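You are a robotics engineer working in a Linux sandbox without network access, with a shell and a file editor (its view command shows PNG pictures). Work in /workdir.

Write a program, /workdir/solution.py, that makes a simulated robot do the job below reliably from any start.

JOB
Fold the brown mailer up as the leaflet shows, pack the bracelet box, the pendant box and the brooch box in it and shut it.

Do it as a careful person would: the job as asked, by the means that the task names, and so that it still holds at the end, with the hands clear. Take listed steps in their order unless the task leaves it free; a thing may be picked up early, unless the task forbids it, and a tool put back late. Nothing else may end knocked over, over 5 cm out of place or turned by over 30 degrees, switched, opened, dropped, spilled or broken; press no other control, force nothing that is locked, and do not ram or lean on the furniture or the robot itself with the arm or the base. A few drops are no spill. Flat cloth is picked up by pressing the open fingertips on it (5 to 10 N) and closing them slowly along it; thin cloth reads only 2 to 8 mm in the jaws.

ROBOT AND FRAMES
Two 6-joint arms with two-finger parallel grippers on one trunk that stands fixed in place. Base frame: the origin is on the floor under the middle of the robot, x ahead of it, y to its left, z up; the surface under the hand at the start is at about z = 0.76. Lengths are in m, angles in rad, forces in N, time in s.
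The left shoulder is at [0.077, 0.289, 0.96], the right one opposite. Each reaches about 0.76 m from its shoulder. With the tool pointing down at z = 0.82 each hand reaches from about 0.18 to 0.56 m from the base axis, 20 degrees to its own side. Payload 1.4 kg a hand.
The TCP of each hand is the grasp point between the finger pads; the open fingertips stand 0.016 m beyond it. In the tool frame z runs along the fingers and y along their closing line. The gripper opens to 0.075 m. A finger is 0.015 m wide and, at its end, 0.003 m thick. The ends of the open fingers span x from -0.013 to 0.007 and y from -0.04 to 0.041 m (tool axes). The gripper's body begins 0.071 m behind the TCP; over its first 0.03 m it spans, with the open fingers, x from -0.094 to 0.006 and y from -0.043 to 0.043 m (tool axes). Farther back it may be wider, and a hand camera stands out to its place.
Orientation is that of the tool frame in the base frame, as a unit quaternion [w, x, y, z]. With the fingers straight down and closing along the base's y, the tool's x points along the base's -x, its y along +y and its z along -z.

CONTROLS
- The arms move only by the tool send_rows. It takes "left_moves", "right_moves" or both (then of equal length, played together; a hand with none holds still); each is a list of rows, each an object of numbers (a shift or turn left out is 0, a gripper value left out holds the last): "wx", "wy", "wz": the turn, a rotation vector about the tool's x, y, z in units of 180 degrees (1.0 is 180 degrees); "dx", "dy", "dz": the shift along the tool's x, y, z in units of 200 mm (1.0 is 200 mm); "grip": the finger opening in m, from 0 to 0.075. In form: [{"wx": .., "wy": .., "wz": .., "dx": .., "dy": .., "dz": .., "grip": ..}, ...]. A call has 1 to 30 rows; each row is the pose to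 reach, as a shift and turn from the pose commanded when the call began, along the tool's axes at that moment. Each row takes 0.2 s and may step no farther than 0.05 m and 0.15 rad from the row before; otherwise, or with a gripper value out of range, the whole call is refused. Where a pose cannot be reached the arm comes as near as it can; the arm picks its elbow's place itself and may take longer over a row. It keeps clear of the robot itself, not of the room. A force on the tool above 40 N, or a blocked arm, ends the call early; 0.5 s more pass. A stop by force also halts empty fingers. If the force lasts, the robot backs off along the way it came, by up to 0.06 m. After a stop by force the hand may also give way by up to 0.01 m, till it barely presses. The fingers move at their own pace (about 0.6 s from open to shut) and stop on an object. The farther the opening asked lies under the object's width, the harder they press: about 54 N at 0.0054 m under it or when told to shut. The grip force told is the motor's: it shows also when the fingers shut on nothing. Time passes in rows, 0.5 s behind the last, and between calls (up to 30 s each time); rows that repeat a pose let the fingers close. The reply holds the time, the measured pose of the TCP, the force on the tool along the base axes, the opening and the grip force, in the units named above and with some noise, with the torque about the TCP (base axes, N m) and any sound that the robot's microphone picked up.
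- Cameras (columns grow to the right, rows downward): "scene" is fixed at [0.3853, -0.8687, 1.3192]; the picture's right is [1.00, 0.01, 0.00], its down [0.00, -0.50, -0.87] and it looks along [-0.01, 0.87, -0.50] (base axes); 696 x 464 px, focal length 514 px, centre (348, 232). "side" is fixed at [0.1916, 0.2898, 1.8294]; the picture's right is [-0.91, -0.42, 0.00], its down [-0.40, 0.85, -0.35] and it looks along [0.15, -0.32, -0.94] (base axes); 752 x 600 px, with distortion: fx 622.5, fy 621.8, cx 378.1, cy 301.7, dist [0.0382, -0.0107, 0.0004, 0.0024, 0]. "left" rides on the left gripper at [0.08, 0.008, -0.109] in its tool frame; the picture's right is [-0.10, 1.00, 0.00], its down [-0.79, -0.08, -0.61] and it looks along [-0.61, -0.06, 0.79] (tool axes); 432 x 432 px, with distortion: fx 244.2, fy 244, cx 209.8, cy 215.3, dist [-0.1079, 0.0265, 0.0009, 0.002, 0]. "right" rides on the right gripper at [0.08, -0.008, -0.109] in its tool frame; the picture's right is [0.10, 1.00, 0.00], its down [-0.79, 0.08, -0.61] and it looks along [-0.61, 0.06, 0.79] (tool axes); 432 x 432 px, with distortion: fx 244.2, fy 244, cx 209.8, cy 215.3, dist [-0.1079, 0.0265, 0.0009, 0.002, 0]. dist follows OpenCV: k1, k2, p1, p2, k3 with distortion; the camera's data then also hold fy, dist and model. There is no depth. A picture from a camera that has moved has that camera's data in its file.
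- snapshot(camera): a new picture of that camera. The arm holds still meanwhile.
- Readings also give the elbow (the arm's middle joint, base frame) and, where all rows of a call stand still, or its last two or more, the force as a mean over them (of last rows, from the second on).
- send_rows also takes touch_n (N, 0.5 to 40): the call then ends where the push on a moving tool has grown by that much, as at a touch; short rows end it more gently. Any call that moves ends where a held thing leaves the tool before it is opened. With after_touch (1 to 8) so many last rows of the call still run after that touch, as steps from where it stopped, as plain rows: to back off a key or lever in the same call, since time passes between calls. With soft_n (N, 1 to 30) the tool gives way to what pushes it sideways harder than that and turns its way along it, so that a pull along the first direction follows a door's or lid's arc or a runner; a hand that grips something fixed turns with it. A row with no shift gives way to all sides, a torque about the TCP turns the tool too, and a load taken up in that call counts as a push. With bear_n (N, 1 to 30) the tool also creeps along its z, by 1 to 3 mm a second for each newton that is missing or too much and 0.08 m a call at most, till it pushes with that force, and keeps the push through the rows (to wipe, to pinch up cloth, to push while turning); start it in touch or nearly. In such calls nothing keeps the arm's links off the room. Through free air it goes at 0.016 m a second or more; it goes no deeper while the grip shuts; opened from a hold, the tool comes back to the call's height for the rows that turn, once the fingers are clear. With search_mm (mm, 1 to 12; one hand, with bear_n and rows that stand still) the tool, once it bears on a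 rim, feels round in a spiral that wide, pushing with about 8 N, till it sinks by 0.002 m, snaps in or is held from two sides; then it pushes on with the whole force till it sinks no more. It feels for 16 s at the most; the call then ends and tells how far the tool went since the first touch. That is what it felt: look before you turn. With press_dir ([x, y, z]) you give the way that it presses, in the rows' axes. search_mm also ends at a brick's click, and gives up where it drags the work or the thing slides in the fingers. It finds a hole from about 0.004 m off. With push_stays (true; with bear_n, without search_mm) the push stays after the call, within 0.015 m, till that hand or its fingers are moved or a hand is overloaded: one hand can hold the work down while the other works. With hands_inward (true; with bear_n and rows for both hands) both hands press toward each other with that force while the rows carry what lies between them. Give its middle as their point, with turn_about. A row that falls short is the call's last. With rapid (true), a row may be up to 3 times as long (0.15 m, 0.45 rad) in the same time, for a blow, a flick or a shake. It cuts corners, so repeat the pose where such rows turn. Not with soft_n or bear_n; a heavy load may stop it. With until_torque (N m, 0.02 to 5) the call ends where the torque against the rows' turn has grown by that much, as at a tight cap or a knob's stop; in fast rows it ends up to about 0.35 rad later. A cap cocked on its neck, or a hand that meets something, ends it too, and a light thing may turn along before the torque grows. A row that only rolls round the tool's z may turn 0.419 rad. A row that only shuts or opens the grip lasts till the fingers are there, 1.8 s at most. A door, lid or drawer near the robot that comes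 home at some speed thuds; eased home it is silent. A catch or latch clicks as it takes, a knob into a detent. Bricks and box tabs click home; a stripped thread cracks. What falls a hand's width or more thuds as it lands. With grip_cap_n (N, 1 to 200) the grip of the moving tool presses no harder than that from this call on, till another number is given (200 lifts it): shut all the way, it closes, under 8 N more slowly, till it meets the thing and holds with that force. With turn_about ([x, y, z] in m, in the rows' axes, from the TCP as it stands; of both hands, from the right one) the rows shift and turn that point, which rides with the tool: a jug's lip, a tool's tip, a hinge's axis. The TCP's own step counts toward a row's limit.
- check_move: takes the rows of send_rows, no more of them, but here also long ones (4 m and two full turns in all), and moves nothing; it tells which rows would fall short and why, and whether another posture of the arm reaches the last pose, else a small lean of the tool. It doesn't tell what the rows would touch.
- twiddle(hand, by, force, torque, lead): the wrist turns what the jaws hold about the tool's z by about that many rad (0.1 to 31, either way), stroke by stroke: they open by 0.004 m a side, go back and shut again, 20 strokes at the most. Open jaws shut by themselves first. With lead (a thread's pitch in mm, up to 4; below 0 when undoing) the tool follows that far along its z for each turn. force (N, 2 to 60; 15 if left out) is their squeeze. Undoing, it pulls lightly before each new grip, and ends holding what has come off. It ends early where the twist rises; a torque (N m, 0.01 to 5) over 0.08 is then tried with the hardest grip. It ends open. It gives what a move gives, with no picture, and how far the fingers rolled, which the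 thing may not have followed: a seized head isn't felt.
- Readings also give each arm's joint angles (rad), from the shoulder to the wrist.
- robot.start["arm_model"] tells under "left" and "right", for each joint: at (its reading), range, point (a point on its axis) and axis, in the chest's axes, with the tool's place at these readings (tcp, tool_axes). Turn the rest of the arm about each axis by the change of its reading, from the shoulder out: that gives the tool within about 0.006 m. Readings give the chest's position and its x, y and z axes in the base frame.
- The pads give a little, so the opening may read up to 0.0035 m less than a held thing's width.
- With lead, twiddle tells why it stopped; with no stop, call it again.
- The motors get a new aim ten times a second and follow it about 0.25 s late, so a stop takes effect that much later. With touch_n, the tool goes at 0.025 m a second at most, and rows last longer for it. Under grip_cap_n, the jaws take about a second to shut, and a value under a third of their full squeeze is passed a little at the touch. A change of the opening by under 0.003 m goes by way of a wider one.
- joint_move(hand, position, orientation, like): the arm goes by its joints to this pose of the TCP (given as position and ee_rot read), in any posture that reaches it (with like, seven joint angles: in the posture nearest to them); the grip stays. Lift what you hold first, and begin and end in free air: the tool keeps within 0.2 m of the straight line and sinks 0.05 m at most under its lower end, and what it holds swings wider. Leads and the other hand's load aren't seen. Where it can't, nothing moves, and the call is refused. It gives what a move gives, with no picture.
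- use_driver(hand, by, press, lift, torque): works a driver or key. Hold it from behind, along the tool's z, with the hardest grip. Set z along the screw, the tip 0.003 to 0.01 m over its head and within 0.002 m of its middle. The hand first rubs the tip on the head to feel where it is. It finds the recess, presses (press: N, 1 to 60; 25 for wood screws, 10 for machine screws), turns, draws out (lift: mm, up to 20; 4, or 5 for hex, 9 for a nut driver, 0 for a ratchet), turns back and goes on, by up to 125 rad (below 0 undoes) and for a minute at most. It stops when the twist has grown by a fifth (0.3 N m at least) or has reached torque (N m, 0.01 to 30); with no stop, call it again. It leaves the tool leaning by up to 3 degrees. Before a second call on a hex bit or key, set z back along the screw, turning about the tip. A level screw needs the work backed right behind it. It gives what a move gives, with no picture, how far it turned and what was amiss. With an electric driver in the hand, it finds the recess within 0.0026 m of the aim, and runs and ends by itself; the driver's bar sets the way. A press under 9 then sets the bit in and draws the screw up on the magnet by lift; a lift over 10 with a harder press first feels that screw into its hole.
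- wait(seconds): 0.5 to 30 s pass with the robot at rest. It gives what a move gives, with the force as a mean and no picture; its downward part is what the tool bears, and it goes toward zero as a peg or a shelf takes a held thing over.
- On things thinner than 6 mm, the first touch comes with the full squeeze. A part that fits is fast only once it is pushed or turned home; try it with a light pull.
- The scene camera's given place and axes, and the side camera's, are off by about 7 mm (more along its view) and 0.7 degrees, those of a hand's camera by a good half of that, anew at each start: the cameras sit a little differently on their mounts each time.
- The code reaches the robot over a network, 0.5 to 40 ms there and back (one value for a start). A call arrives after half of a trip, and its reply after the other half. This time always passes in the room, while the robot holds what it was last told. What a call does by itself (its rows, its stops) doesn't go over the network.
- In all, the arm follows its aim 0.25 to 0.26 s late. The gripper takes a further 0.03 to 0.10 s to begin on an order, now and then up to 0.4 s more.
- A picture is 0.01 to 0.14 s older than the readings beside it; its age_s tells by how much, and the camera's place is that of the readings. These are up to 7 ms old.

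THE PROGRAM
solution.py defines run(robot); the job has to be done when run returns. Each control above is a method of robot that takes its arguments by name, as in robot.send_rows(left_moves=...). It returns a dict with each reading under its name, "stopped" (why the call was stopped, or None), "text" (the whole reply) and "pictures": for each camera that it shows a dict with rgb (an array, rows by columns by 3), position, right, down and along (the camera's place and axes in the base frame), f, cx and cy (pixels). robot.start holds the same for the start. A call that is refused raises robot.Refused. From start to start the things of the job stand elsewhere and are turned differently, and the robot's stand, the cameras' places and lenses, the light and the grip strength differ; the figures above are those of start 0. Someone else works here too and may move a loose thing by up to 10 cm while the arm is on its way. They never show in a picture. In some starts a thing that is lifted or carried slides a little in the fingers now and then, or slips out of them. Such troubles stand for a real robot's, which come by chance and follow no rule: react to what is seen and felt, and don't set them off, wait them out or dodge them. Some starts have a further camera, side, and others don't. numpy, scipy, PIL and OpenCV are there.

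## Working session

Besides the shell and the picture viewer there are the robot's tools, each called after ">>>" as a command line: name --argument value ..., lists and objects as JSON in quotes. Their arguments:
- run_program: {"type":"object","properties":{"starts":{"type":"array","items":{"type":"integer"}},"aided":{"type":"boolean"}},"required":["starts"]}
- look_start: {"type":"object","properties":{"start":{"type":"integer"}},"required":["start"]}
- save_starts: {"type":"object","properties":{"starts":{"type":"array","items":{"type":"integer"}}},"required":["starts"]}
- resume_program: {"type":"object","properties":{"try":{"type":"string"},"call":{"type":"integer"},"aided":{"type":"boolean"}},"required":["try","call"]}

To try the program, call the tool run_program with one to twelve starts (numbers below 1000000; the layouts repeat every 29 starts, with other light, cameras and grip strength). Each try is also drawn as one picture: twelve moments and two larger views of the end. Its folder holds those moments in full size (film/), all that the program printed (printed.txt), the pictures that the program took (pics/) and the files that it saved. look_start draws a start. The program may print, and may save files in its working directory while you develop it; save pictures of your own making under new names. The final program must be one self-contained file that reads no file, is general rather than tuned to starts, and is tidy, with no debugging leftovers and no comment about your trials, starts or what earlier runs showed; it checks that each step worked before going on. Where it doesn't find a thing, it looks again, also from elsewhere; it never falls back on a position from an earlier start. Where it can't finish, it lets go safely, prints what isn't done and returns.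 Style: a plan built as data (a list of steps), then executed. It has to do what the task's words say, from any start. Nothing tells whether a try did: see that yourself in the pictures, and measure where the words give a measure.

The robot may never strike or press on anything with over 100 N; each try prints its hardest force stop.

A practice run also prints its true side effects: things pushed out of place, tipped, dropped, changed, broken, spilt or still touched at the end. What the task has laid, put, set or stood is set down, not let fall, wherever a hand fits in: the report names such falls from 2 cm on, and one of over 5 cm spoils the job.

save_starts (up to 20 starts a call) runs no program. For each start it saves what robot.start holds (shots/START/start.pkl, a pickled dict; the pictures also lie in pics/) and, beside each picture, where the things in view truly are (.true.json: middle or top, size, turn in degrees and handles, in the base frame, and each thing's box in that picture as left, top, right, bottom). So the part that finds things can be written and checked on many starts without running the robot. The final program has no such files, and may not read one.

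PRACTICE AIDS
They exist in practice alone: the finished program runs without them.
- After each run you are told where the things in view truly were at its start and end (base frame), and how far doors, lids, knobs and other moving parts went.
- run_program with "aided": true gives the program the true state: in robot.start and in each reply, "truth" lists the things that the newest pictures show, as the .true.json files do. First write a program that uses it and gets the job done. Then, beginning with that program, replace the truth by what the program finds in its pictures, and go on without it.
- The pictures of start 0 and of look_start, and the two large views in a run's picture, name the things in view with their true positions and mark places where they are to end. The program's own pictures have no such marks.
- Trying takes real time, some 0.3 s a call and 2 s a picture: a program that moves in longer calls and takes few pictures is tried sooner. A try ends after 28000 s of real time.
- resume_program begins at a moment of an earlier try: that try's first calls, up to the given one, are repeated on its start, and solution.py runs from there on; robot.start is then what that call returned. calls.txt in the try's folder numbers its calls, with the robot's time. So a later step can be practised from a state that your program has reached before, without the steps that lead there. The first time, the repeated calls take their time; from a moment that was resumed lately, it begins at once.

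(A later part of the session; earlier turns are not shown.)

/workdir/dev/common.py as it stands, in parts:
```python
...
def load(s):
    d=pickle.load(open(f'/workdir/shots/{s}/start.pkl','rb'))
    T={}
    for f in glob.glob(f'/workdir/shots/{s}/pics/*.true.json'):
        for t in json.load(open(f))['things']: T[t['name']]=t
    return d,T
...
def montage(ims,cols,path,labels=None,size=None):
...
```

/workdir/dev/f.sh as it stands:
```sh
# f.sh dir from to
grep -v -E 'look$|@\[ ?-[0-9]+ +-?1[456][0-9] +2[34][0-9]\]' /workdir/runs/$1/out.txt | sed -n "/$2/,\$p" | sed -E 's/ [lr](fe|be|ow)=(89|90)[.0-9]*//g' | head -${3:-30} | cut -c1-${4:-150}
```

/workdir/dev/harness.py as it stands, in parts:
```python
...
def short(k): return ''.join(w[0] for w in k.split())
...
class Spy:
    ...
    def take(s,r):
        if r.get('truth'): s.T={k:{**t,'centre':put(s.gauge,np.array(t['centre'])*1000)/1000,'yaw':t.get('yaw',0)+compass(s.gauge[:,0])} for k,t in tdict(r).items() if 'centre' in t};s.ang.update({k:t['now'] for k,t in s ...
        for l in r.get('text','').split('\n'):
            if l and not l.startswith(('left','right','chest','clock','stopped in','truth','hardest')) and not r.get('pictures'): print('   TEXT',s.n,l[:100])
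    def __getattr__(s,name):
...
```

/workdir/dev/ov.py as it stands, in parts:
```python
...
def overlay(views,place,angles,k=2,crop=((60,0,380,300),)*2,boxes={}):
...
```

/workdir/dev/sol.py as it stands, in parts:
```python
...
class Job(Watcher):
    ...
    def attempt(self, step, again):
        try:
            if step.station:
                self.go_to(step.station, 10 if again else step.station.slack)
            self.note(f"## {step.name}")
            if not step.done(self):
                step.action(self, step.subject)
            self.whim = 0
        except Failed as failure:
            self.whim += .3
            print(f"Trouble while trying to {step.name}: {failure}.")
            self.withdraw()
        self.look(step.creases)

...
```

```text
truly, at the end (base frame, m): brown mailer middle [0.418, 0.126, 0.761], turned -88.0 degrees; bracelet box middle [0.461, 0.123, 0.772], turned -87.0 degrees; pendant box middle [0.395, 0.154, 0.772], turned -86.0 degrees; brooch box middle [0.401, 0.076, 0.772], turned -87.0 degrees; brown mailer left wall top middle [0.414, 0.231, 0.832], turned to 91.8 degrees (shut 90.0, open 0.0); brown mailer right wall top middle [0.422, 0.021, 0.833], turned to 89.9 degrees (shut 90.0, open 0.0); brown mailer left front ear middle [0.376, 0.23, 0.797], turned to 89.6 degrees (shut 90.0, open 0.0); brown mailer left lid wing middle [0.415, 0.22, 0.804], turned to 95.8 degrees (shut 90.0, open 0.0); brown mailer right front ear middle [0.384, 0.02, 0.797], turned to 89.6 degrees (shut 90.0, open 0.0); brown mailer left outer wall middle [0.414, 0.234, 0.797], turned to 89.6 degrees (shut 90.0, open 0.0); brown mailer right lid wing middle [0.422, 0.032, 0.804], turned to 96.0 degrees (shut 90.0, open 0.0); brown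 mailer left inner wall middle [0.414, 0.227, 0.797], turned to 87.7 degrees (shut 90.0, open 0.0); brown mailer right outer wall middle [0.422, 0.018, 0.797], turned to 89.6 degrees (shut 90.0, open 0.0); brown mailer right inner wall middle [0.422, 0.025, 0.798], turned to 89.5 degrees (shut 90.0, open 0.0); brown mailer left back ear middle [0.45, 0.232, 0.795], turned to 89.6 degrees (shut 90.0, open 0.0); brown mailer right back ear middle [0.458, 0.022, 0.795], turned to 89.6 degrees (shut 90.0, open 0.0)
truly, parts that move: brown mailer front wall turns from 90 (shut) to 0 (open) degrees: 0 at the start, 0 to 157.5 on the way, 86.6 at the end; brown mailer back wall turns from 90 (shut) to 0 (open) degrees: -0 at the start, -0 to 160.7 on the way, 91.1 at the end; brown mailer left outer wall turns from 90 (shut) to 0 (open) degrees: 0 at the start, -0.1 to 90.4 on the way, 89.6 at the end; brown mailer left front ear turns from 90 (shut) to 0 (open) degrees: -0 at the start, -60.6 to 153.2 on the way, 89.6 at the end; brown mailer left back ear turns from 90 (shut) to 0 (open) degrees: 0 at the start, -76.1 to 160.8 on the way, 89.6 at the end; brown mailer left wall top turns from 90 (shut) to 0 (open) degrees: 0 at the start, 0 to 99.9 on the way, 91.8 at the end; brown mailer right outer wall turns from 90 (shut) to 0 (open) degrees: 0 at the start, -0.1 to 90.3 on the way, 89.6 at the end; brown mailer right front ear turns from 90 (shut) to 0 (open) degrees: -0 at the start, -66.2 to 154.3 on the way, 89.6 at the end

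start 17: the program ran to its end; ended at 1197 s after 633 calls; force stops 0; side effects: none; picture: runs/073_start17/film.png
truly, at the start (base frame, m): brown mailer middle [0.423, 0.232, 0.761], turned -102.0 degrees; bracelet box middle [0.359, -0.227, 0.769], turned -11.0 degrees; brown mailer inside top [0.427, 0.231, 0.763], turned -102.0 degrees; pendant box middle [0.516, -0.091, 0.769], turned 2.0 degrees; brooch box middle [0.612, -0.141, 0.769], turned 0.0 degrees; brown mailer right front ear middle [0.297, 0.12, 0.761], turned to -0.0 degrees (shut 90.0, open 0.0); brown mailer right outer wall middle [0.394, 0.091, 0.761], turned to 0.0 degrees (shut 90.0, open 0.0); brown mailer right wall top middle [0.386, 0.053, 0.761], turned to 0.0 degrees (shut 90.0, open 0.0); brown mailer right inner wall middle [0.379, 0.016, 0.761], turned to 0.0 degrees (shut 90.0, open 0.0); brown mailer front wall middle [0.323, 0.253, 0.761], turned to 0.0 degrees (shut 90.0, open 0.0); earbud case lid middle [0.435, -0.579, 0.788], turned to -0.0 degrees (shut 0.0, open 105.0); phone middle [0.418, -0.573, 0.765], turned -144.0 degrees; brown mailer right back ear middle [0.495, 0.08, 0.761], turned to 0.0 degrees (shut 90.0, open 0.0); earbud case middle [0.436, -0.58, 0.776], turned -105.0 degrees; brown mailer back wall middle [0.523, 0.212, 0.761], turned to -0.0 degrees (shut 90.0, open 0.0); glue gun trigger middle [0.551, -0.394, 0.813], turned to -0.0 degrees (shut 0.0, open 20.0)
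truly, at the end (base frame, m): brown mailer middle [0.427, 0.133, 0.761], turned -88.0 degrees; bracelet box middle [0.465, 0.131, 0.772], turned 92.0 degrees; brown mailer inside top [0.431, 0.133, 0.763], turned -88.0 degrees; pendant box middle [0.401, 0.16, 0.772], turned 91.0 degrees; brooch box middle [0.403, 0.078, 0.772], turned 93.0 degrees; brown mailer right wall top middle [0.43, 0.028, 0.833], turned to 87.2 degrees (shut 90.0, open 0.0); brown mailer left wall top middle [0.423, 0.238, 0.833], turned to 88.5 degrees (shut 90.0, open 0.0); brown mailer right front ear middle [0.391, 0.027, 0.798], turned to 89.6 degrees (shut 90.0, open 0.0); brown mailer left front ear middle [0.385, 0.237, 0.798], turned to 89.6 degrees (shut 90.0, open 0.0); brown mailer right lid wing middle [0.43, 0.039, 0.804], turned to 97.1 degrees (shut 90.0, open 0.0); brown mailer right outer wall middle [0.43, 0.024, 0.797], turned to 89.6 degrees (shut 90.0, open 0.0); brown mailer right inner wall middle [0.43, 0.032, 0.798], turned to 92.2 degrees (shut 90.0, open 0.0); brown mailer left lid wing middle [0.424, 0.227, 0.804], turned to 95.7 degrees (shut 90.0, open 0.0); brown mailer left outer wall middle [0.423, 0.241, 0.797], turned to 89.6 degrees (shut 90.0, open 0.0); brown mailer left inner wall middle [0.424, 0.234, 0.798], turned to 90.9 degrees (shut 90.0, open 0.0); brown mailer right back ear middle [0.466, 0.029, 0.795], turned to 89.6 degrees (shut 90.0, open 0.0)
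truly, parts that move: brown mailer right front ear turns from 90 (shut) to 0 (open) degrees: -0 at the start, -64.2 to 153.8 on the way, 89.6 at the end; brown mailer right outer wall turns from 90 (shut) to 0 (open) degrees: 0 at the start, 0 to 90.4 on the way, 89.6 at the end; brown mailer right wall top turns from 90 (shut) to 0 (open) degrees: 0 at the start, -0.3 to 98.9 on the way, 87.2 at the end; brown mailer right inner wall turns from 90 (shut) to 0 (open) degrees: 0 at the start, -0.7 to 109.9 on the way, 92.2 at the end; brown mailer front wall turns from 90 (shut) to 0 (open) degrees: 0 at the start, 0 to 156.9 on the way, 86.3 at the end; earbud case lid turns from 0 (shut) to 105 (open) degrees: -0 at the start, -0 to -0 on the way, -0 at the end; brown mailer right back ear turns from 90 (shut) to 0 (open) degrees: 0 at the start, -72.8 to 157.1 on the way, 89.6 at the end; brown mailer back wall turns from 90 (shut) to 0 (open) degrees: -0 at the start, -0 to 159.6 on the way, 91.1 at the end

start 19: the program ran to its end; ended at 604 s after 333 calls; force stops 0; side effects: none; picture: runs/073_start19/film.png
truly, at the start (base frame, m): brown mailer middle [0.436, 0.08, 0.761], turned -111.0 degrees; bracelet box middle [0.301, -0.331, 0.769], turned -58.0 degrees; brown mailer inside top [0.44, 0.078, 0.763], turned -111.0 degrees; pendant box middle [0.608, -0.258, 0.769], turned 40.0 degrees; brooch box middle [0.478, -0.177, 0.769], turned -15.0 degrees; brown mailer front wall middle [0.341, 0.116, 0.761], turned to 0.0 degrees (shut 90.0, open 0.0); brown mailer right front ear middle [0.294, -0.01, 0.761], turned to -0.0 degrees (shut 90.0, open 0.0); brown mailer right outer wall middle [0.384, -0.054, 0.761], turned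 to 0.0 degrees (shut 90.0, open 0.0); brown mailer left front ear middle [0.391, 0.242, 0.761], turned to -0.0 degrees (shut 90.0, open 0.0); brown mailer right wall top middle [0.37, -0.091, 0.761], turned to 0.0 degrees (shut 90.0, open 0.0); brown mailer right inner wall middle [0.357, -0.126, 0.761], turned to 0.0 degrees (shut 90.0, open 0.0); brown mailer left outer wall middle [0.488, 0.214, 0.761], turned to 0.0 degrees (shut 90.0, open 0.0); brown mailer back wall middle [0.531, 0.043, 0.761], turned to -0.0 degrees (shut 90.0, open 0.0); brown mailer right back ear middle [0.482, -0.082, 0.761], turned to 0.0 degrees (shut 90.0, open 0.0); brown mailer left wall top middle [0.502, 0.251, 0.761], turned to 0.0 degrees (shut 90.0, open 0.0); brown mailer left back ear middle [0.579, 0.17, 0.761], turned to 0.0 degrees (shut 90.0, open 0.0)
truly, at the end (base frame, m): brown mailer middle [0.425, 0.137, 0.761], turned -94.0 degrees; bracelet box middle [0.301, -0.331, 0.769], turned -58.0 degrees; brown mailer inside top [0.429, 0.137, 0.763], turned -94.0 degrees; pendant box middle [0.608, -0.258, 0.769], turned 40.0 degrees; brooch box middle [0.483, -0.263, 0.769], turned -10.0 degrees; brown mailer right lid wing middle [0.506, 0.007, 0.896], turned to 0.1 degrees (shut 90.0, open 0.0); brown mailer left lid wing middle [0.522, 0.254, 0.896], turned to 4.7 degrees (shut 90.0, open 0.0); brown mailer left front ear middle [0.396, 0.245, 0.796], turned to 88.9 degrees (shut 90.0, open 0.0); brown mailer right front ear middle [0.331, 0.015, 0.795], turned to -35.5 degrees (shut 90.0, open 0.0); brown mailer tuck flap middle [0.538, 0.129, 0.989], turned to 0.0 degrees (shut 90.0, open 0.0); brown mailer lid middle [0.515, 0.131, 0.895], turned to -8.1 degrees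 (shut 90.0, open 0.0); brown mailer right wall top middle [0.412, -0.045, 0.762], turned to 0.5 degrees (shut 90.0, open 0.0); brown mailer right outer wall middle [0.415, -0.006, 0.761], turned to -0.0 degrees (shut 90.0, open 0.0); brown mailer left outer wall middle [0.436, 0.281, 0.762], turned to 0.0 degrees (shut 90.0, open 0.0); brown mailer right inner wall middle [0.409, -0.083, 0.762], turned to -0.0 degrees (shut 90.0, open 0.0); brown mailer left wall top middle [0.439, 0.32, 0.762], turned to 0.5 degrees (shut 90.0, open 0.0)
truly, parts that move: brown mailer front wall turns from 90 (shut) to 0 (open) degrees: 0 at the start, 0 to 157 on the way, 88.8 at the end; brown mailer right front ear turns from 90 (shut) to 0 (open) degrees: -0 at the start, -64.5 to 0.1 on the way, -35.5 at the end; brown mailer right outer wall turns from 90 (shut) to 0 (open) degrees: 0 at the start, -0.1 to 0.1 on the way, -0 at the end; brown mailer left front ear turns from 90 (shut) to 0 (open) degrees: -0 at the start, -58.6 to 154.2 on the way, 88.9 at the end; brown mailer right wall top turns from 90 (shut) to 0 (open) degrees: 0 at the start, 0 to 0.5 on the way, 0.5 at the end; brown mailer right inner wall turns from 90 (shut) to 0 (open) degrees: 0 at the start, 0 to 0 on the way, -0 at the end; brown mailer left outer wall turns from 90 (shut) to 0 (open) degrees: 0 at the start, -0.1 to 0.2 on the way, 0 at the end; brown mailer back wall turns from 90 (shut) to 0 (open) degrees: -0 at the start, -0 to 160.9 on the way, 84 at the end

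start 2: the program ran to its end; ended at 1024 s after 513 calls; force stops 0; side effects: none; picture: runs/073_start2/film.png
truly, at the start (base frame, m): brown mailer middle [0.461, 0.121, 0.761], turned -61.0 degrees; bracelet box middle [0.416, -0.166, 0.769], turned -141.0 degrees; brown mailer inside top [0.465, 0.123, 0.763], turned -61.0 degrees; pendant box middle [0.664, -0.203, 0.769], turned -51.0 degrees; brooch box middle [0.714, -0.074, 0.769], turned 179.0 degrees; brown mailer left front ear middle [0.308, 0.19, 0.761], turned to -0.0 degrees (shut 90.0, open 0.0); brown mailer front wall middle [0.372, 0.071, 0.761], turned to 0.0 degrees (shut 90.0, open 0.0); brown mailer left outer wall middle [0.392, 0.247, 0.761], turned to 0.0 degrees (shut 90.0, open 0.0); brown mailer right front ear middle [0.438, -0.046, 0.761], turned to -0.0 degrees (shut 90.0, open 0.0); brown mailer left wall top middle [0.373, 0.281, 0.761], turned to 0.0 degrees (shut 90.0, open 0.0); brown mailer left inner wall middle [0.354, 0.314, 0.761], turned to 0.0 degrees (shut 90.0, open 0.0); brown mailer left back ear middle [0.484, 0.288, 0.761], turned to 0.0 degrees (shut 90.0, open 0.0); brown mailer back wall middle [0.551, 0.17, 0.761], turned to -0.0 degrees (shut 90.0, open 0.0); brown mailer right outer wall middle [0.531, -0.005, 0.761], turned to 0.0 degrees (shut 90.0, open 0.0); brown mailer right wall top middle [0.55, -0.039, 0.761], turned to 0.0 degrees (shut 90.0, open 0.0); brown mailer right inner wall middle [0.568, -0.073, 0.761], turned to 0.0 degrees (shut 90.0, open 0.0)
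truly, at the end (base frame, m): brown mailer middle [0.426, 0.129, 0.761], turned -89.0 degrees; bracelet box middle [0.468, 0.126, 0.772], turned -88.0 degrees; brown mailer inside top [0.43, 0.129, 0.763], turned -89.0 degrees; pendant box middle [0.404, 0.161, 0.772], turned 90.0 degrees; brooch box middle [0.402, 0.085, 0.772], turned -92.0 degrees; brown mailer left wall top middle [0.425, 0.235, 0.833], turned to 88.0 degrees (shut 90.0, open 0.0); brown mailer right wall top middle [0.427, 0.024, 0.833], turned to 85.5 degrees (shut 90.0, open 0.0); brown mailer left front ear middle [0.386, 0.234, 0.797], turned to 89.6 degrees (shut 90.0, open 0.0); brown mailer left lid wing middle [0.425, 0.224, 0.804], turned to 95.4 degrees (shut 90.0, open 0.0); brown mailer left outer wall middle [0.425, 0.238, 0.797], turned to 89.6 degrees (shut 90.0, open 0.0); brown mailer left inner wall middle [0.425, 0.231, 0.798], turned to 91.4 degrees (shut 90.0, open 0.0); brown mailer right front ear middle [0.389, 0.024, 0.797], turned to 89.6 degrees (shut 90.0, open 0.0); brown mailer right lid wing middle [0.428, 0.035, 0.803], turned to 95.4 degrees (shut 90.0, open 0.0); brown mailer right outer wall middle [0.427, 0.021, 0.797], turned to 89.6 degrees (shut 90.0, open 0.0); brown mailer right inner wall middle [0.427, 0.028, 0.798], turned to 93.9 degrees (shut 90.0, open 0.0); brown mailer left back ear middle [0.46, 0.235, 0.795], turned to 89.6 degrees (shut 90.0, open 0.0)
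truly, parts that move: brown mailer left front ear turns from 90 (shut) to 0 (open) degrees: -0 at the start, -71.9 to 154.7 on the way, 89.6 at the end; brown mailer front wall turns from 90 (shut) to 0 (open) degrees: 0 at the start, 0 to 159.3 on the way, 86.6 at the end; brown mailer left outer wall turns from 90 (shut) to 0 (open) degrees: 0 at the start, -0.1 to 90.3 on the way, 89.6 at the end; brown mailer right front ear turns from 90 (shut) to 0 (open) degrees: -0 at the start, -71.9 to 154.1 on the way, 89.6 at the end; brown mailer left wall top turns from 90 (shut) to 0 (open) degrees: 0 at the start, 0 to 99.4 on the way, 88 at the end; brown mailer left inner wall turns from 90 (shut) to 0 (open) degrees: 0 at the start, -1.3 to 110.4 on the way, 91.4 at the end; brown mailer left back ear turns from 90 (shut) to 0 (open) degrees: 0 at the start, -76.5 to 153.4 on the way, 89.6 at the end; brown mailer back wall turns from 90 (shut) to 0 (open) degrees: -0 at the start, -0 to 160.8 on the way, 91.1 at the end

start 14: the program ran to its end; ended at 1227 s after 637 calls; force stops 0; side effects: none; picture: runs/073_start14/film.png
truly, at the start (base frame, m): brown mailer middle [0.409, 0.1, 0.761], turned -107.0 degrees; bracelet box middle [0.433, -0.267, 0.769], turned -108.0 degrees; brown mailer inside top [0.413, 0.098, 0.763], turned -107.0 degrees; pendant box middle [0.613, -0.197, 0.769], turned 84.0 degrees; brooch box middle [0.736, -0.108, 0.769], turned 119.0 degrees; brown mailer right inner wall middle [0.345, -0.112, 0.761], turned to 0.0 degrees (shut 90.0, open 0.0); brown mailer right front ear middle [0.273, -0.001, 0.761], turned to -0.0 degrees (shut 90.0, open 0.0); brown mailer front wall middle [0.311, 0.129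, 0.761], turned to 0.0 degrees (shut 90.0, open 0.0); brown mailer right wall top middle [0.356, -0.075, 0.761], turned to 0.0 degrees (shut 90.0, open 0.0); brown mailer right outer wall middle [0.367, -0.038, 0.761], turned to 0.0 degrees (shut 90.0, open 0.0); brown mailer right back ear middle [0.466, -0.059, 0.761], turned to 0.0 degrees (shut 90.0, open 0.0); brown mailer left front ear middle [0.351, 0.258, 0.761], turned to -0.0 degrees (shut 90.0, open 0.0); brown mailer back wall middle [0.507, 0.07, 0.761], turned to -0.0 degrees (shut 90.0, open 0.0); brown mailer left outer wall middle [0.45, 0.237, 0.761], turned to 0.0 degrees (shut 90.0, open 0.0); brown mailer right lid wing middle [0.568, -0.078, 0.761], turned to 0.0 degrees (shut 90.0, open 0.0); brown mailer left wall top middle [0.462, 0.275, 0.761], turned to 0.0 degrees (shut 90.0, open 0.0)
truly, at the end (base frame, m): brown mailer middle [0.425, 0.123, 0.761], turned -88.0 degrees; bracelet box middle [0.467, 0.124, 0.772], turned -87.0 degrees; brown mailer inside top [0.429, 0.123, 0.763], turned -88.0 degrees; pendant box middle [0.4, 0.153, 0.772], turned 93.0 degrees; brooch box middle [0.407, 0.073, 0.772], turned -89.0 degrees; brown mailer left wall top middle [0.422, 0.228, 0.833], turned to 88.3 degrees (shut 90.0, open 0.0); brown mailer right wall top middle [0.429, 0.018, 0.833], turned to 89.8 degrees (shut 90.0, open 0.0); brown mailer left front ear middle [0.383, 0.227, 0.797], turned to 89.6 degrees (shut 90.0, open 0.0); brown mailer left lid wing middle [0.422, 0.217, 0.804], turned to 96.5 degrees (shut 90.0, open 0.0); brown mailer left outer wall middle [0.422, 0.232, 0.797], turned to 89.6 degrees (shut 90.0, open 0.0); brown mailer right front ear middle [0.391, 0.017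, 0.797], turned to 89.6 degrees (shut 90.0, open 0.0); brown mailer left inner wall middle [0.422, 0.224, 0.798], turned to 91.1 degrees (shut 90.0, open 0.0); brown mailer right lid wing middle [0.429, 0.029, 0.804], turned to 96.5 degrees (shut 90.0, open 0.0); brown mailer right outer wall middle [0.429, 0.015, 0.797], turned to 89.6 degrees (shut 90.0, open 0.0); brown mailer right inner wall middle [0.429, 0.022, 0.798], turned to 89.7 degrees (shut 90.0, open 0.0); brown mailer left back ear middle [0.457, 0.229, 0.795], turned to 89.6 degrees (shut 90.0, open 0.0)
truly, parts that move: brown mailer right inner wall turns from 90 (shut) to 0 (open) degrees: 0 at the start, -1.3 to 109.3 on the way, 89.7 at the end; brown mailer right front ear turns from 90 (shut) to 0 (open) degrees: -0 at the start, -63.2 to 154.5 on the way, 89.6 at the end; brown mailer front wall turns from 90 (shut) to 0 (open) degrees: 0 at the start, 0 to 156.6 on the way, 87 at the end; brown mailer right wall top turns from 90 (shut) to 0 (open) degrees: 0 at the start, 0 to 100 on the way, 89.8 at the end; brown mailer right outer wall turns from 90 (shut) to 0 (open) degrees: 0 at the start, -0.5 to 90.4 on the way, 89.6 at the end; brown mailer right back ear turns from 90 (shut) to 0 (open) degrees: 0 at the start, -74.2 to 158.3 on the way, 89.6 at the end; brown mailer left front ear turns from 90 (shut) to 0 (open) degrees: -0 at the start, -57.7 to 154.9 on the way, 89.6 at the end; brown mailer back wall turns from 90 (shut) to 0 (open) degrees: -0 at the start, -0 to 160.1 on the way, 91 at the end
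```

```bash
cd /workdir; for d in runs/073_*; do echo "[$d] $(grep -E 'Trouble|FAIL|Error|STOP|TRAVEL|leant|thud|^end' $d/out.txt | grep -v 'left the tool' | sed 's/Trouble while trying to//' | cut -c1-130 | tr '\n' ';')"; done
```

```text
[runs/073_start1]  pack the bracelet box: the fingers have missed the bracelet box.; pack the bracelet box: the bracelet box is no longer where it was.;FAILED 634 could not lift a lid wing ['execute'];end clock 1214 real 1992 cpu 102;
[runs/073_start13] 313 STOP stopped in row 3 (right hand): the force on the tool passed its limit [0.2, 1.1, 3.5] [0.7, -0.1, 0.4] lwt=73.8 liw=98.7 ; roll the left side in: an arm was stopped: stopped in row 3 (right hand): the force on the tool passed its limit at 40 N (the rea;FAILED 629 could not lift a lid wing ['execute'];end clock 1191 real 1958 cpu 98;
[runs/073_start14]  lean the lid back: there is no room for the hands.;FAILED 637 could not lift a lid wing ['execute'];end clock 1227 real 2062 cpu 112;
[runs/073_start17] FAILED 633 could not lift a lid wing ['execute'];end clock 1196 real 1997 cpu 103;
[runs/073_start19]  move the boxes out of the way: the brooch box is no longer where it was.;FAILED 333 could not fold the left ears in ['execute'];end clock 604 real 965 cpu 59;
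[runs/073_start2]    TEXT 390 heard: thud;end clock 1024 real 1793 cpu 96;
[runs/073_start3]  pack the brooch box: the brooch box is no longer where it was.;end clock 1119 real 1916 cpu 105;
[runs/073_start4]    TEXT 491 heard: thud; fold the right lid wing: there is no room for the hands.; fold the right lid wing: there is no room for the hands.; fold the right lid wing: there is no room for the hands.;FAILED 601 could not fold the right lid wing ['execute'];end clock 1132 real 1949 cpu 107;
[runs/073_start6] FAILED 705 could not lift a lid wing ['execute'];end clock 1349 real 2254 cpu 113;
[runs/073_start8] 318 STOP stopped in row 8 (left hand): the force on the tool passed its limit a [-1.5, 6.9, 5.2] [0.2, -0.7, 5.5] fw=88.3 rfe=88.2; roll the left side in: an arm was stopped: stopped in row 8 (left hand): the force on the tool passed its limit at 42 N (the read; roll the left side in: there is no room for the hands.;FAILED 444 could not roll the left side in ['execute'];end clock 807 real 1373 cpu 75;
```

```bash
cd /workdir; sh dev/f.sh 073_start4 '## fold the tuck' 60 170; echo; sh dev/f.sh 073_start19 '## raise the front' 40 170
```

```text
513 ## fold the tuck flap off[-1.7 1.9 -0.4]
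  plan 0.06 0.56 l r0 l30 t-180 @[-16 105  44] | r r63 l90 t-90 @[149 -62 224]
516 grip l tip[-17 105 44] F[0 0 0] gap 8.8 lag[-0.8 0.3 -0.1] liw=94.2
519 grip r tip[148 -65 225] F[1 0 0] gap 2.1 lag[-0.7 -3 0.5]
521 top r tip[103 -63 181] F[1 1 -2] gap 2.1 lag[-4.1 -0.5 2.9] l=-26.8 tf=119.9 off[0.9 0.9 0.6]
526 forward r tip[-29 -63 173] F[0 1 -3] gap 2.1 lag[0.4 -1.4 2.1] bw=87.1 l=27.6 lwt=85.3 tf=86.0 off[-3.5 -1.6 -1.2]
SEEN [2 -1 1] 0.89 llw 4/11
== 534 t988 [411 123 0] l=1 tf=69
534 ## fold the right lid wing bw=83.9 l=7.5 tf=67.6 off[-1.7 0.5 -0.6]
  plan 0.14 0.16 l r-128 l77 t123 @[ 47  55 213] | r r90 l85 t-90 @[  90 -137  134]
537 grip l tip[46 55 213] F[0 0 0] gap 2.1 lag[-1 -0.1 -0.5] bw=87.1 fw=88.5 l=0.9 tf=68.3 off[-1 0.4 -0.6]
538 held l tip[41 56 209] F[0 0 -7] gap 2.1 lag[-0.8 1.3 -3.2] l=3.2 tf=70.0 off[-0.6 0.4 -0.6]
540 m8 r tip[ 58 -114 135] F[-1 2 1] lag[2.2 -2.8 1.6] rlw=68.6 off[-1.5 0.1 -1.1]
541 mNone r tip[63 -52 135] F[2 2 0] lag[-1.8 -1.5 0.9] fw=87.7 l=2.3 rlw=166.2 tf=71.0 off[-1.9 1.4 -0.5]
542 dwelt r tip[63 -52 135] F[2 1 0] off[-1.9 1.4 -0.5]
545 off rlw=96.2 off[-1.8 0.6 -0.4]
SEEN [1 0 0] 0.88 llw 4/11
== 552 t1031 [411 124 1] bw=88 rlw=96
552 ## fold the left lid wing l=1.5 tf=67.6 off[-1 0 -0.5]
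  plan 0.06 0.70 r r-47 l79 t-118 @[ 39 -54 214] | l r90 l50 t90 @[ 86 139 133]
555 grip r tip[39 -56 216] F[1 1 0] gap 2.1 lag[-0.6 -2 1.5] tf=68.3 e2 TILT 1
556 held r tip[38 -56 210] F[0 1 -4] gap 2.1 lag[-0.3 -2 -3.8] fw=88.4 l=2.6 tf=69.9 off[0.4 -0.3 -0.7]
558 m8 l tip[55 111 132] F[-1 -3 -1] lag[1 1.6 -1.2] fw=87.6 llw=73.1 off[-0.1 0.1 -0.5]
559 mNone l tip[64 54 130] F[1 -2 0] lag[0.6 2.9 -2.4] l=1.1 llw=166.1 tf=71.0
560 dwelt l tip[64 54 131] F[0 -2 0]
563 off fw=88.3 llw=96.2 off[-1 -0.3 -0.6]
== 570 t1072 [411 123 0] llw=95
570 ## shut the lid tf=67.6 off[-1 0.8 -0.2]
  plan 0.00 0.00 l r-0 l0 t-180 @[-13  35 110]
  plan 0.50 1.14 r r1 l91 t-82 @[ 39 -75 214]
573 grip r tip[40 -77 214] F[1 0 0] gap 2.0 lag[0.1 -1.7 0.1] fw=87.5 l=2.9 tf=78.6 off[10.8 0.7 2.7] e9 TILT 3
574 m7 r tip[-51 -76 118] F[0 0 1] gap 2.0 lag[-5.8 -0.4 4.1] bw=90.1 l=55.6 tf=98.6 off[13 4.2 2.8] e27 TILT 11
575 mNone r tip[-56 -74 99] F[0 2 -3] gap 2.0 lag[0.7 1 9.7] l=61.6 tf=97.8 off[12.2 4.9 1.7] e26 TILT 11
577 held l tip[-16 33 120] F[-3 0 -23] lag[-3.3 -1.8 10.1] bw=93.6 fw=84.3 tf=94.1 off[11.1 4.8 1.6] e15 TILT 11
580 pressed l tip[-26 34 83] F[-3 -2 -30] lag[-5.4 -1.1 10.2] bw=90.3 row=91.3 fw=86.2 l=77.3 off[-4.1 -44.4 9.2] e18 TILT 5
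SEEN [1 -1 0] 0.89 broo [10 5 0]
== 586 t1108 [434 92 18] l=47 rlw=86
586 ## fold the right lid wing fw=87.4 l=46.6 rlw=88.3 tf=67.5 off[-0.6 1.3 0]
Trouble while trying to fold the right lid wing: there is no room for the hands.
  plan 0.00 0.23 r r-15 l38 t-120 @[ -78 -139  241]
SEEN [2 0 0] 0.93 brac [3 7 0] broo [11 5 0]
== 591 t1117 [435 92 18] bw=92
591 ## fold the right lid wing off[-1.9 1.1 -0.2]
Trouble while trying to fold the right lid wing: there is no room for the hands.
  plan 0.00 0.15 l r-30 l38 t105 @[-37 173 233]
  plan 0.00 0.43 r r-45 l38 t-120 @[ -72 -127  251]
SEEN [2 -2 0] 0.92 pend [7 -3 0] broo [11 4 0]
== 596 t1124 [435 91 18]
596 ## fold the right lid wing off[-1.6 2.2 -0.1]
Trouble while trying to fold the right lid wing: there is no room for the hands.
  plan 0.00 0.29 l r-30 l38 t90 @[ -1 179 236]
SEEN [2 1 0] 0.90 brac [2 8 0] broo [11 7 0]
== 601 t1132 [435 93 18]
FAILED 601 could not fold the right lid wing ['execute']
end clock 1132 real 1949 cpu 107

197 ## raise the front wall
  plan 0.26 1.23 r r90 l28 t-100 @[ 24 -50   4] | l r90 l6 t-180 @[-118   35    3]
211 nick 0.2
213 pry l tip[-99 41 49] F[4 -1 2] lag[6.7 6.3 1.8] fw=30.3 off[4.4 1.4 -2.2]
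220 top l tip[6 37 32] F[ 3 1 -20] lag[-3.2 2.2 -6.4] fw=157.0 rfe=-64.5 lfe=-58.6 off[4.5 1.4 -2.3]
221 off fw=93.4 rfe=-35.7 lfe=-32.1 off[4.4 1.4 -2.2]
== 228 t400 [430 144 -7] fw=92 lfe=-30 rfe=-36
  plan 0.00 0.00 l r46 l0 t-180 @[-56 168   3] | r r46 l0 t-180 @[ -50 -172    3]
245 dragged off[-0.2 -0.4 -0.9]
== 250 t433 [424 140 -4]
250 ## fold the left ears in
  plan 0.52 1.91 r r90 l15 t-160 @[   0 -145    3] | l r15 l52 t120 @[126 124  20] | l r45 l36 t120 @[-118  137   23]
259 top l tip[45 65 15] F[0 0 0] lag[1.7 -0.2 3.2] bw=84.4
261 off
264 top l tip[-44 66 11] F[-1 -1 0] lag[-1.6 0.7 0.3] fw=89.3 lfe=154.2
266 off fw=88.5
== 273 t487 [424 138 -4] fw=87
273 ## fold the left ears in off[-0.4 1.1 -0.1]
  plan 1.25 2.93 r r90 l0 t-180 @[   0 -145    3] | l r30 l60 t120 @[127 125  16]
284 top l tip[45 67 16] F[0 0 0] lag[1.1 1.3 3.1] off[-0.4 1 -0.1]
286 off bw=83.7 l=-7.2 off[-0.4 1.1 -0.1]
== 293 t525 [424 138 -4]
293 ## fold the left ears in l=-8.1
  plan 0.90 2.59 r r90 l0 t-180 @[   0 -145    3] | l r30 l60 t120 @[127 126  16]
304 top l tip[44 66 15] F[0 0 0] lag[0.2 0.5 2.2]
306 off
== 313 t565 [424 138 -4]
313 ## fold the left ears in off[-0.2 1.1 -0.1]
  plan 0.90 2.59 r r90 l0 t-180 @[   0 -145    3] | l r30 l60 t120 @[127 126  16]
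324 top l tip[46 67 16] F[0 0 0] lag[1.8 1.5 2.6] off[-0.2 1.1 -0.1]
326 off l=-7.2 off[-0.2 1.1 -0.1]
== 333 t604 [424 138 -4]
FAILED 333 could not fold the left ears in ['execute']
end clock 604 real 965 cpu 59
```

```bash
cd /workdir; sh dev/f.sh 073_start17 '## shut' 30 150; echo; sh dev/f.sh 073_start8 '## raise the left side' 42 170; echo;  sh dev/f.sh 073_start13 '## roll the left side' 22 170; ls runs/073_start19/pics | tail -8
```

```text
534 ## shut the lid bw=86.3 l=2.3
  plan 0.00 0.00 l r45 l0 t-180 @[-11  35 109]
  plan 0.01 0.65 r r1 l91 t-82 @[ 42 -75 214]
537 grip r tip[42 -76 215] F[1 0 0] gap 2.1 lag[0.1 -0.9 0.3] fw=88.2 bw=87.3 l=3.2 tf=78.9 off[10.6 3.5 3.5] e8 TILT 3
538 m7 r tip[-45 -75 116] F[0 0 0] gap 2.1 lag[-1.1 0.3 2.7] bw=91.1 l=57.5 tf=106.6 off[8.7 6.8 1.7] e11 TILT 3
539 mNone r tip[-53 -74 95] F[0 1 -2] gap 1.8 lag[2.4 0.9 5.7] l=66.8 tf=103.3 off[7.8 7.5 0.6] e8 TILT 2
541 held l tip[-12 37 110] F[-1 -1 -6] lag[-0.7 1.9 0.2] fw=86.5 bw=89.9 l=68.2 tf=101.2 off[7.3 7.6 0.7] e9 TILT 2
544 pressed l tip[-19 37 69] F[-1 0 -8] lag[0.4 1.7 -3.9] l=91.0 tf=88.6 off[7.1 8.6 1.3]
SEEN [3 0 0] 0.84 ?liw
== 550 t1048 [429 132 1] bw=92 l=90 tf=87
550 ## lift a lid wing off[-2.7 -0.2 0]
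  plan 0.00 1.87 r r-45 l40 t-140 @[170 -40   4] | l r2 l31 t170 @[216 140   3]
567 nick -0.3 bw=91.1 off[-2.6 -0.3 0]
569 pry l tip[208 112 55] F[3 1 0] lag[-8.1 -15.8 2.3] off[-2.7 -0.3 0.1]
570 creased l tip[211 102 66] F[0 0 0] lag[-4.5 -8.3 -0.3] off[-2.7 -0.3 0.1]
573 off fw=85.6 off[-2.7 -0.2 0.1]
SEEN [3 0 0] 0.84 ?liw
== 578 t1098 [429 132 1] fw=86
578 ## lift a lid wing off[-2.6 0.1 0]
  plan 0.00 1.87 r r-45 l40 t-140 @[170 -40   4] | l r2 l31 t170 @[216 140   3]
595 nick -0.2 off[-2.5 0.1 0]
597 pry l tip[208 112 57] F[-2 -1 1] lag[-8.3 -16.3 3.9] off[-2.6 0 0.1]
598 creased l tip[212 102 68] F[0 0 0] lag[-4 -8.1 1.6] off[-2.6 0 0.1]
601 off off[-2.5 0.1 0.1]
SEEN [3 0 0] 0.84 ?liw
== 606 t1148 [429 131 1]
606 ## lift a lid wing off[-2.7 0.3 0]
  plan 0.00 1.87 r r-45 l40 t-140 @[170 -40   4] | l r2 l31 t170 @[216 140   3]
622 nick -0.1 off[-2.6 0.3 0]
624 pry l tip[208 113 56] F[2 0 0] lag[-8 -15.3 3.2] off[-2.7 0.3 0.1]

285 ## raise the left side l=-10.4
  plan 0.00 1.59 r r0 l15 t-120 @[-20 -30   3] | l r2 l31 t170 @[ -6 236   3]
296 nick 1.4
298 pry l tip[-10 214 70] F[0 -1 1] lag[-3.8 -9 2.4] low=18.2 lwt=7.9 liw=7.1
300 top l tip[6 81 86] F[ 9 -12 -23] lag[11.9 25.3 4.4] bw=79.3 lfe=112.8 low=91.0 lwt=6.8 lbe=93.9 liw=-2.2 llw=90.8 l=-9.1
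== 308 t573 [427 141 -5] bw=81 low=48 lwt=5 llw=64
308 ## roll the left side in low=49.1 lwt=1.3 lbe=92.7 liw=0.6 llw=67.5 off[0 1.8 0.1]
  plan 1.92 2.76 r r0 l15 t-120 @[-20 -30   3] | l r4 l32 t144 @[ -2 191  60]
316 m5 l tip[ 1 134 91] F[-1 -2 0] lag[3.5 4.7 0.1] bw=78.0 llw=82.4 off[-0.5 1.9 0.4]
317 m9 l tip[-2 116 36] F[-1 -3 -1] lag[-0.3 19.1 -15.1] lwt=-2.6 liw=-2.4 llw=77.3 off[2.3 -4.9 -0.9]
   TEXT 318 stops so far: 1, the hardest at 42 N
318 STOP stopped in row 8 (left hand): the force on the tool passed its limit a [-1.5, 6.9, 5.2] [0.2, -0.7, 5.5] fw=88.3 rfe=88.2 bw=75.9 lfe=111.9 rbe=88.9 lwt=11.2 liw
Trouble while trying to roll the left side in: an arm was stopped: stopped in row 8 (left hand): the force on the tool passed its limit at 42 N (the readings are from aft
   TEXT 319 stops so far: 1, the hardest at 42 N
   TEXT 320 stops so far: 1, the hardest at 42 N
   TEXT 321 stops so far: 1, the hardest at 42 N
   TEXT 322 stops so far: 1, the hardest at 42 N
   TEXT 323 stops so far: 1, the hardest at 42 N
   TEXT 324 stops so far: 1, the hardest at 42 N
   TEXT 325 stops so far: 1, the hardest at 42 N
  plan 0.00 0.14 r r30 l38 t-105 @[ -36 -175  233]
   TEXT 326 stops so far: 1, the hardest at 42 N
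== 329 t610 [425 87 2] l=-9
  plan 0.00 0.14 l r-46 l15 t159 @[ 2 87  3] | r r-46 l15 t179 @[ -55 -157    3]
   TEXT 330 stops so far: 1, the hardest at 42 N
   TEXT 331 stops so far: 1, the hardest at 42 N
   TEXT 332 stops so far: 1, the hardest at 42 N
   TEXT 333 stops so far: 1, the hardest at 42 N
   TEXT 334 stops so far: 1, the hardest at 42 N
   TEXT 335 stops so far: 1, the hardest at 42 N
   TEXT 336 stops so far: 1, the hardest at 42 N
   TEXT 337 stops so far: 1, the hardest at 42 N
   TEXT 338 stops so far: 1, the hardest at 42 N
   TEXT 339 stops so far: 1, the hardest at 42 N
   TEXT 340 stops so far: 1, the hardest at 42 N
   TEXT 341 stops so far: 1, the hardest at 42 N
   TEXT 342 stops so far: 1, the hardest at 42 N
   TEXT 343 stops so far: 1, the hardest at 42 N
   TEXT 344 stops so far: 1, the hardest at 42 N
   TEXT 345 stops so far: 1, the hardest at 42 N
   TEXT 346 stops so far: 1, the hardest at 42 N
346 dragged bw=76.9 low=45.9 lwt=7.4 liw=1.0 llw=67.4 off[ 5.6 -10.4 0.7]

301 ## roll the left side in low=29.8 lfe=88.4 lwt=51.2 liw=1.2 off[-1.4 0.8 0.2]
  plan 1.41 1.70 r r-45 l15 t180 @[  0 -30   3] | l r3 l25 t128 @[ -3 191  50]
310 m5 l tip[-3 121 80] F[0 -1 -1] lag[-0.1 2.6 0.5] low=85.9 lwt=61.4 off[-1.5 0.7 0.3]
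311 m9 l tip[-3 102 52] F[ 2 -4 -18] gap 21.8 lag[-0.3 4.8 0.3] lbe=91.4 lwt=99.9 liw=43.4 off[-1.4 0.7 0.2]
312 m11 l tip[-3 90 9] F[0 -3 -1] lag[-0.1 2.2 0] lwt=98.1 liw=56.2 llw=11.4 l=-12.2 off[-0.2 -0.1 -0.5]
   TEXT 313 stops so far: 1, the hardest at 40 N
313 STOP stopped in row 3 (right hand): the force on the tool passed its limit [0.2, 1.1, 3.5] [0.7, -0.1, 0.4] lwt=73.8 liw=98.7 l=-12.9 off[1.4 -2.1 -1.2]
Trouble while trying to roll the left side in: an arm was stopped: stopped in row 3 (right hand): the force on the tool passed its limit at 40 N (the readings are from af
   TEXT 314 stops so far: 1, the hardest at 40 N
314 STOP stopped in row 1 (left hand): the held thing left the tool; the comman [-0.4, 0.4, -0.7] [-0.1, 0.2, 0.7] fw=88.7 lwt=78.9 liw=100.4 llw=10.5 off[2.4 -3.8 0]
   TEXT 315 heard: click, click
   TEXT 315 stops so far: 1, the hardest at 40 N
   TEXT 316 stops so far: 1, the hardest at 40 N
   TEXT 317 stops so far: 1, the hardest at 40 N
   TEXT 318 stops so far: 1, the hardest at 40 N
   TEXT 319 stops so far: 1, the hardest at 40 N
   TEXT 320 stops so far: 1, the hardest at 40 N
   TEXT 321 stops so far: 1, the hardest at 40 N
  plan 0.00 0.25 l r30 l38 t120 @[-76 133 245]
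   TEXT 322 stops so far: 1, the hardest at 40 N
   TEXT 323 stops so far: 1, the hardest at 40 N
SEEN [1 -1 0] 0.90 llw 4/10
353_scene.json
353_scene.png
372_left.json
372_left.png
373_right.json
373_right.png
374_scene.json
374_scene.png
```

```bash
cd /workdir/dev; cat ov.py; grep -n "def montage" -A12 common.py; cat why.py
```

```text
from harness import *
import common
def overlay(views,place,angles,k=2,crop=((60,0,380,300),)*2,boxes={}):
    out=[];F=stacked_frames(place,angles)
    for i,v in enumerate(views):
        im=cv2.resize(v.rgb,None,fx=k,fy=k,interpolation=cv2.INTER_CUBIC)
        _,_,px,_,seen=marks_in_view(v,F,np.arange(len(MARK_PANEL)))
        for p in px[seen]: cv2.circle(im,tuple(((p+.5)*k).astype(int)),1,(0,255,0),-1)
        for name,where in boxes.items():
            P=put(where,choices(*[(-.5,.5)]*3).T*BOX_SIZES[name]);cv2.polylines(im,[cv2.convexHull(((v.project(P)[0]+.5)*k).astype(np.int32))],True,(0,255,255))
        c=np.clip(np.median(px,0).astype(int),(160,150),v.size-(160,150));x0,y0,x1,y1=crop[i] if i<len(crop) else (*(c-(160,150)),*(c+(160,150)))
        out.append(im[y0*k:y1*k,x0*k:x1*k])
    return out
22:def montage(ims,cols,path,labels=None,size=None):
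23-    out=[]
24-    for i,a in enumerate(ims):
25-        a=np.ascontiguousarray(a)
26-        if size: a=cv2.resize(a,size,interpolation=cv2.INTER_AREA if size[0]<a.shape[1] else cv2.INTER_CUBIC)
27-        else: a=a.copy()
28-        if labels: cv2.putText(a,str(labels[i]),(4,16),0,0.55,(255,255,0),2)
29-        out.append(a)
30-    H=max(a.shape[0] for a in out);W=max(a.shape[1] for a in out)
31-    out=[np.pad(a,((0,H-a.shape[0]),(0,W-a.shape[1]),(0,0))) for a in out]
32-    while len(out)%cols: out.append(out[0]*0)
33-    cv2.imwrite('/workdir/tmp/'+path,np.vstack([np.hstack(out[i:i+cols]) for i in range(0,len(out),cols)])[:,:,::-1])
34-def ray(p,uv):
from harness import *
import common
np.set_printoptions(precision=1,suppress=True,linewidth=200)
def rig(d,n):
    class R: start=common.load(0)[0]
    j=Rig(R());st=pickle.load(open(f'/workdir/runs/{d}/state{n}.pkl','rb'));j.__dict__.update(st);return j
def why(j,st,top=1):
    ways,cr,_=j.rate(st)
    for w,c in list(zip(ways,cr))[:top]:
        s=st.way(w);arm=j.arms[s.side];P=j.frame@s.poses;q=arm.motor(P,spin(j.frame,s.forces))
        room=np.minimum(q-JOINT_LOW,JOINT_HIGH-q);m,k=np.unravel_index(room.argmin(),room.shape)
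        o=f'cramp {c:.2f} cost {s.cost:.2f} {describe(s.poses[min(1,len(P)-1)])} -> {describe(s.poses[-1])} joint{k} m{m} {room.min():.2f}'
        B=arm.balls(P,s.gaps);L=put(inv(j.frame),B);A={**j.angles,**s.angles}
        for name in PANELS:
            d=card_distance(L,A,[p for p in PANELS if p!=name])-BALL_RADII
            if name in s.touches: d[...,:FINGERS]=99
            m,k=np.unravel_index(d.argmin(),d.shape)
            if d.min()<6: o+=f' | {short(name)} m{m} b{k} {d.min():.0f}'
        pr(o,'body %.1f'%j.near_body(B).max())
def tr(d,n,dt,sides='left right',t1=0):
    j=rig(d,n);t0=j.reply['clock']
    for a,r in pickle.load(open(f'/workdir/runs/{d}/trace.pkl','rb')):
        if t0+t1<r['clock']<t0+dt:
            j.reply=r
            pr(round(r['clock']-t0,1),*[f"{h[0]} {describe(j.hand(h))} F{j.read_force(h).round()} g{j.read_gap(h):.0f}" for h in sides.split()],r.get('heard') or '',(r['stopped'] or '')[:60],*[f'{k}:{v}' for k,v in r.items() if 'reach' in k])
```

```bash
cd /workdir; sed -i "s/'stopped in','truth','hardest'/'stopped in','truth','hardest','stops so'/" dev/harness.py; sh dev/f.sh 073_start8 '## raise the back' 40 150 | grep -v plan; cd dev; cat > lk.py <<'E'
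from ov import *
def lk(d,n,k=1):
    L=pickle.load(open(f'/workdir/runs/{d}/log.pkl','rb'));st=pickle.load(open(f'/workdir/runs/{d}/state{n}.pkl','rb'))
    E=[e for e in L if e['n']<=n][-3:]
    print({short(k):round(v) for k,v in st['angles'].items() if abs(v)>2});print({short(k):t['now'] for e in E for k,t in e['truth'].items() if 'now' in t and abs(t['now'])>2})
    return overlay([e['view'] for e in E],st['place'],st['angles'],2)
if __name__=='__main__':
    ims=[i for a in sys.argv[1:] for i in lk(a.split(':')[0],int(a.split(':')[1]))];common.montage(ims,3,'a.png',size=(512,480))
E
python3 lk.py 073_start19:293
```

```text
139 ## raise the back wall bw=0.9
148 grip l tip[210 124 15] F[0 0 0] gap 2.4 lag[-0.7 0.6 -0.5] bw=-0.0 llw=27.5
149 m6 l tip[105 129 135] F[-4 -4 -4] gap 2.4 lag[11.4 1.9 -0.8] bw=68.2 llw=16.4 l=1.6
151 m9 l tip[22 123 128] F[-1 -7 -11] gap 2.1 lag[9.5 -4.9 14.1] bw=120.5 llw=1.4 l=-25.0 off[-1.8 -6.4 -1]
157 top l tip[-9 130 90] F[-2 8 -10] gap 2.1 lag[-3.5 1.8 -7.1] bw=159.1 rbe=-71.2 lbe=-71.2 llw=-0.4 l=-61.4 off[-1.4 -4.6 -0.7]
158 back l tip[71 130 141] F[2 2 2] gap 2.1 lag[6.3 1.9 2.1] bw=86.4 lbe=-38.8 llw=-8.2 l=9.4 off[0.3 -1.5 -0.1]
159 off bw=84.8 llw=2.9 l=-4.5 off[1.2 -2 -0.6]
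== 166 t282 [369 133 25] bw=85 l=-5 lbe=-40 llw=1 rbe=-37
182 dragged fw=1.0 rbe=-38.8 l=-6.1 off[-11.4 6.9 3.9]
== 187 t320 [413 147 1]
202 dragged l=-6.9 off[1.9 1.6 -0.4]
== 207 t353 [426 141 -3]
207 ## raise the front wall l=-5.6
221 nick 0.0
223 pry l tip[-99 41 49] F[4 0 3] lag[7 6.4 1.9] fw=30.6 off[3.6 2 -1.9]
230 top l tip[1 39 30] F[ 2 2 -20] lag[-7.7 3.9 -8.1] fw=156.9 rfe=-64.2 lfe=-58.8 off[3.4 1.9 -1.8]
231 off fw=93.4 rfe=-35.6 lfe=-32.2 off[3.5 2 -1.9]
== 238 t418 [430 142 -5] fw=93 lfe=-31 rfe=-36
238 ## fold the left ears in
247 top l tip[45 68 15] F[1 -2 -1] lag[1.5 2.9 2] bw=82.6 lbe=160.4 llw=132.1 l=-6.3
249 off lbe=92.7 llw=52.2 l=-12.3
252 top l tip[-46 67 11] F[-1 -1 0] lag[-3.3 1.6 0.5] fw=89.2 lfe=156.6
254 off
== 261 t472 [429 141 -5] fw=89 l=-13 lbe=93 llw=51
261 ## fold the right ears in l=-10.9 off[-0.5 1.8 -0.1]
271 top r tip[45 -65 14] F[1 1 0] lag[1.2 0.1 0.6] bw=84.4 rbe=155.2 l=-10.0 off[-0.4 1.8 -0.1]
273 off l=-11.2 off[-0.3 1.9 -0.1]
276 top r tip[-45 -65 10] F[-1 1 0] lag[-2.1 0.3 -0.7] rfe=154.2 off[-0.4 1.9 -0.1]
278 off off[-0.3 2 -0.1]
== 285 t526 [429 142 -5] rbe=87
285 ## raise the left side l=-10.4
296 nick 1.4
298 pry l tip[-10 214 70] F[0 -1 1] lag[-3.8 -9 2.4] low=18.2 lwt=7.9 liw=7.1
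{'fw': 87, 'bw': 84, 'l': -8, 'lfe': 87, 'lbe': -41, 'llw': 4, 'rfe': -36, 'rbe': -44}
{'llw': 4.7, 'lfe': 89.0, 'rfe': -35.6, 'l': -8.1, 'rbe': -42.7}
```

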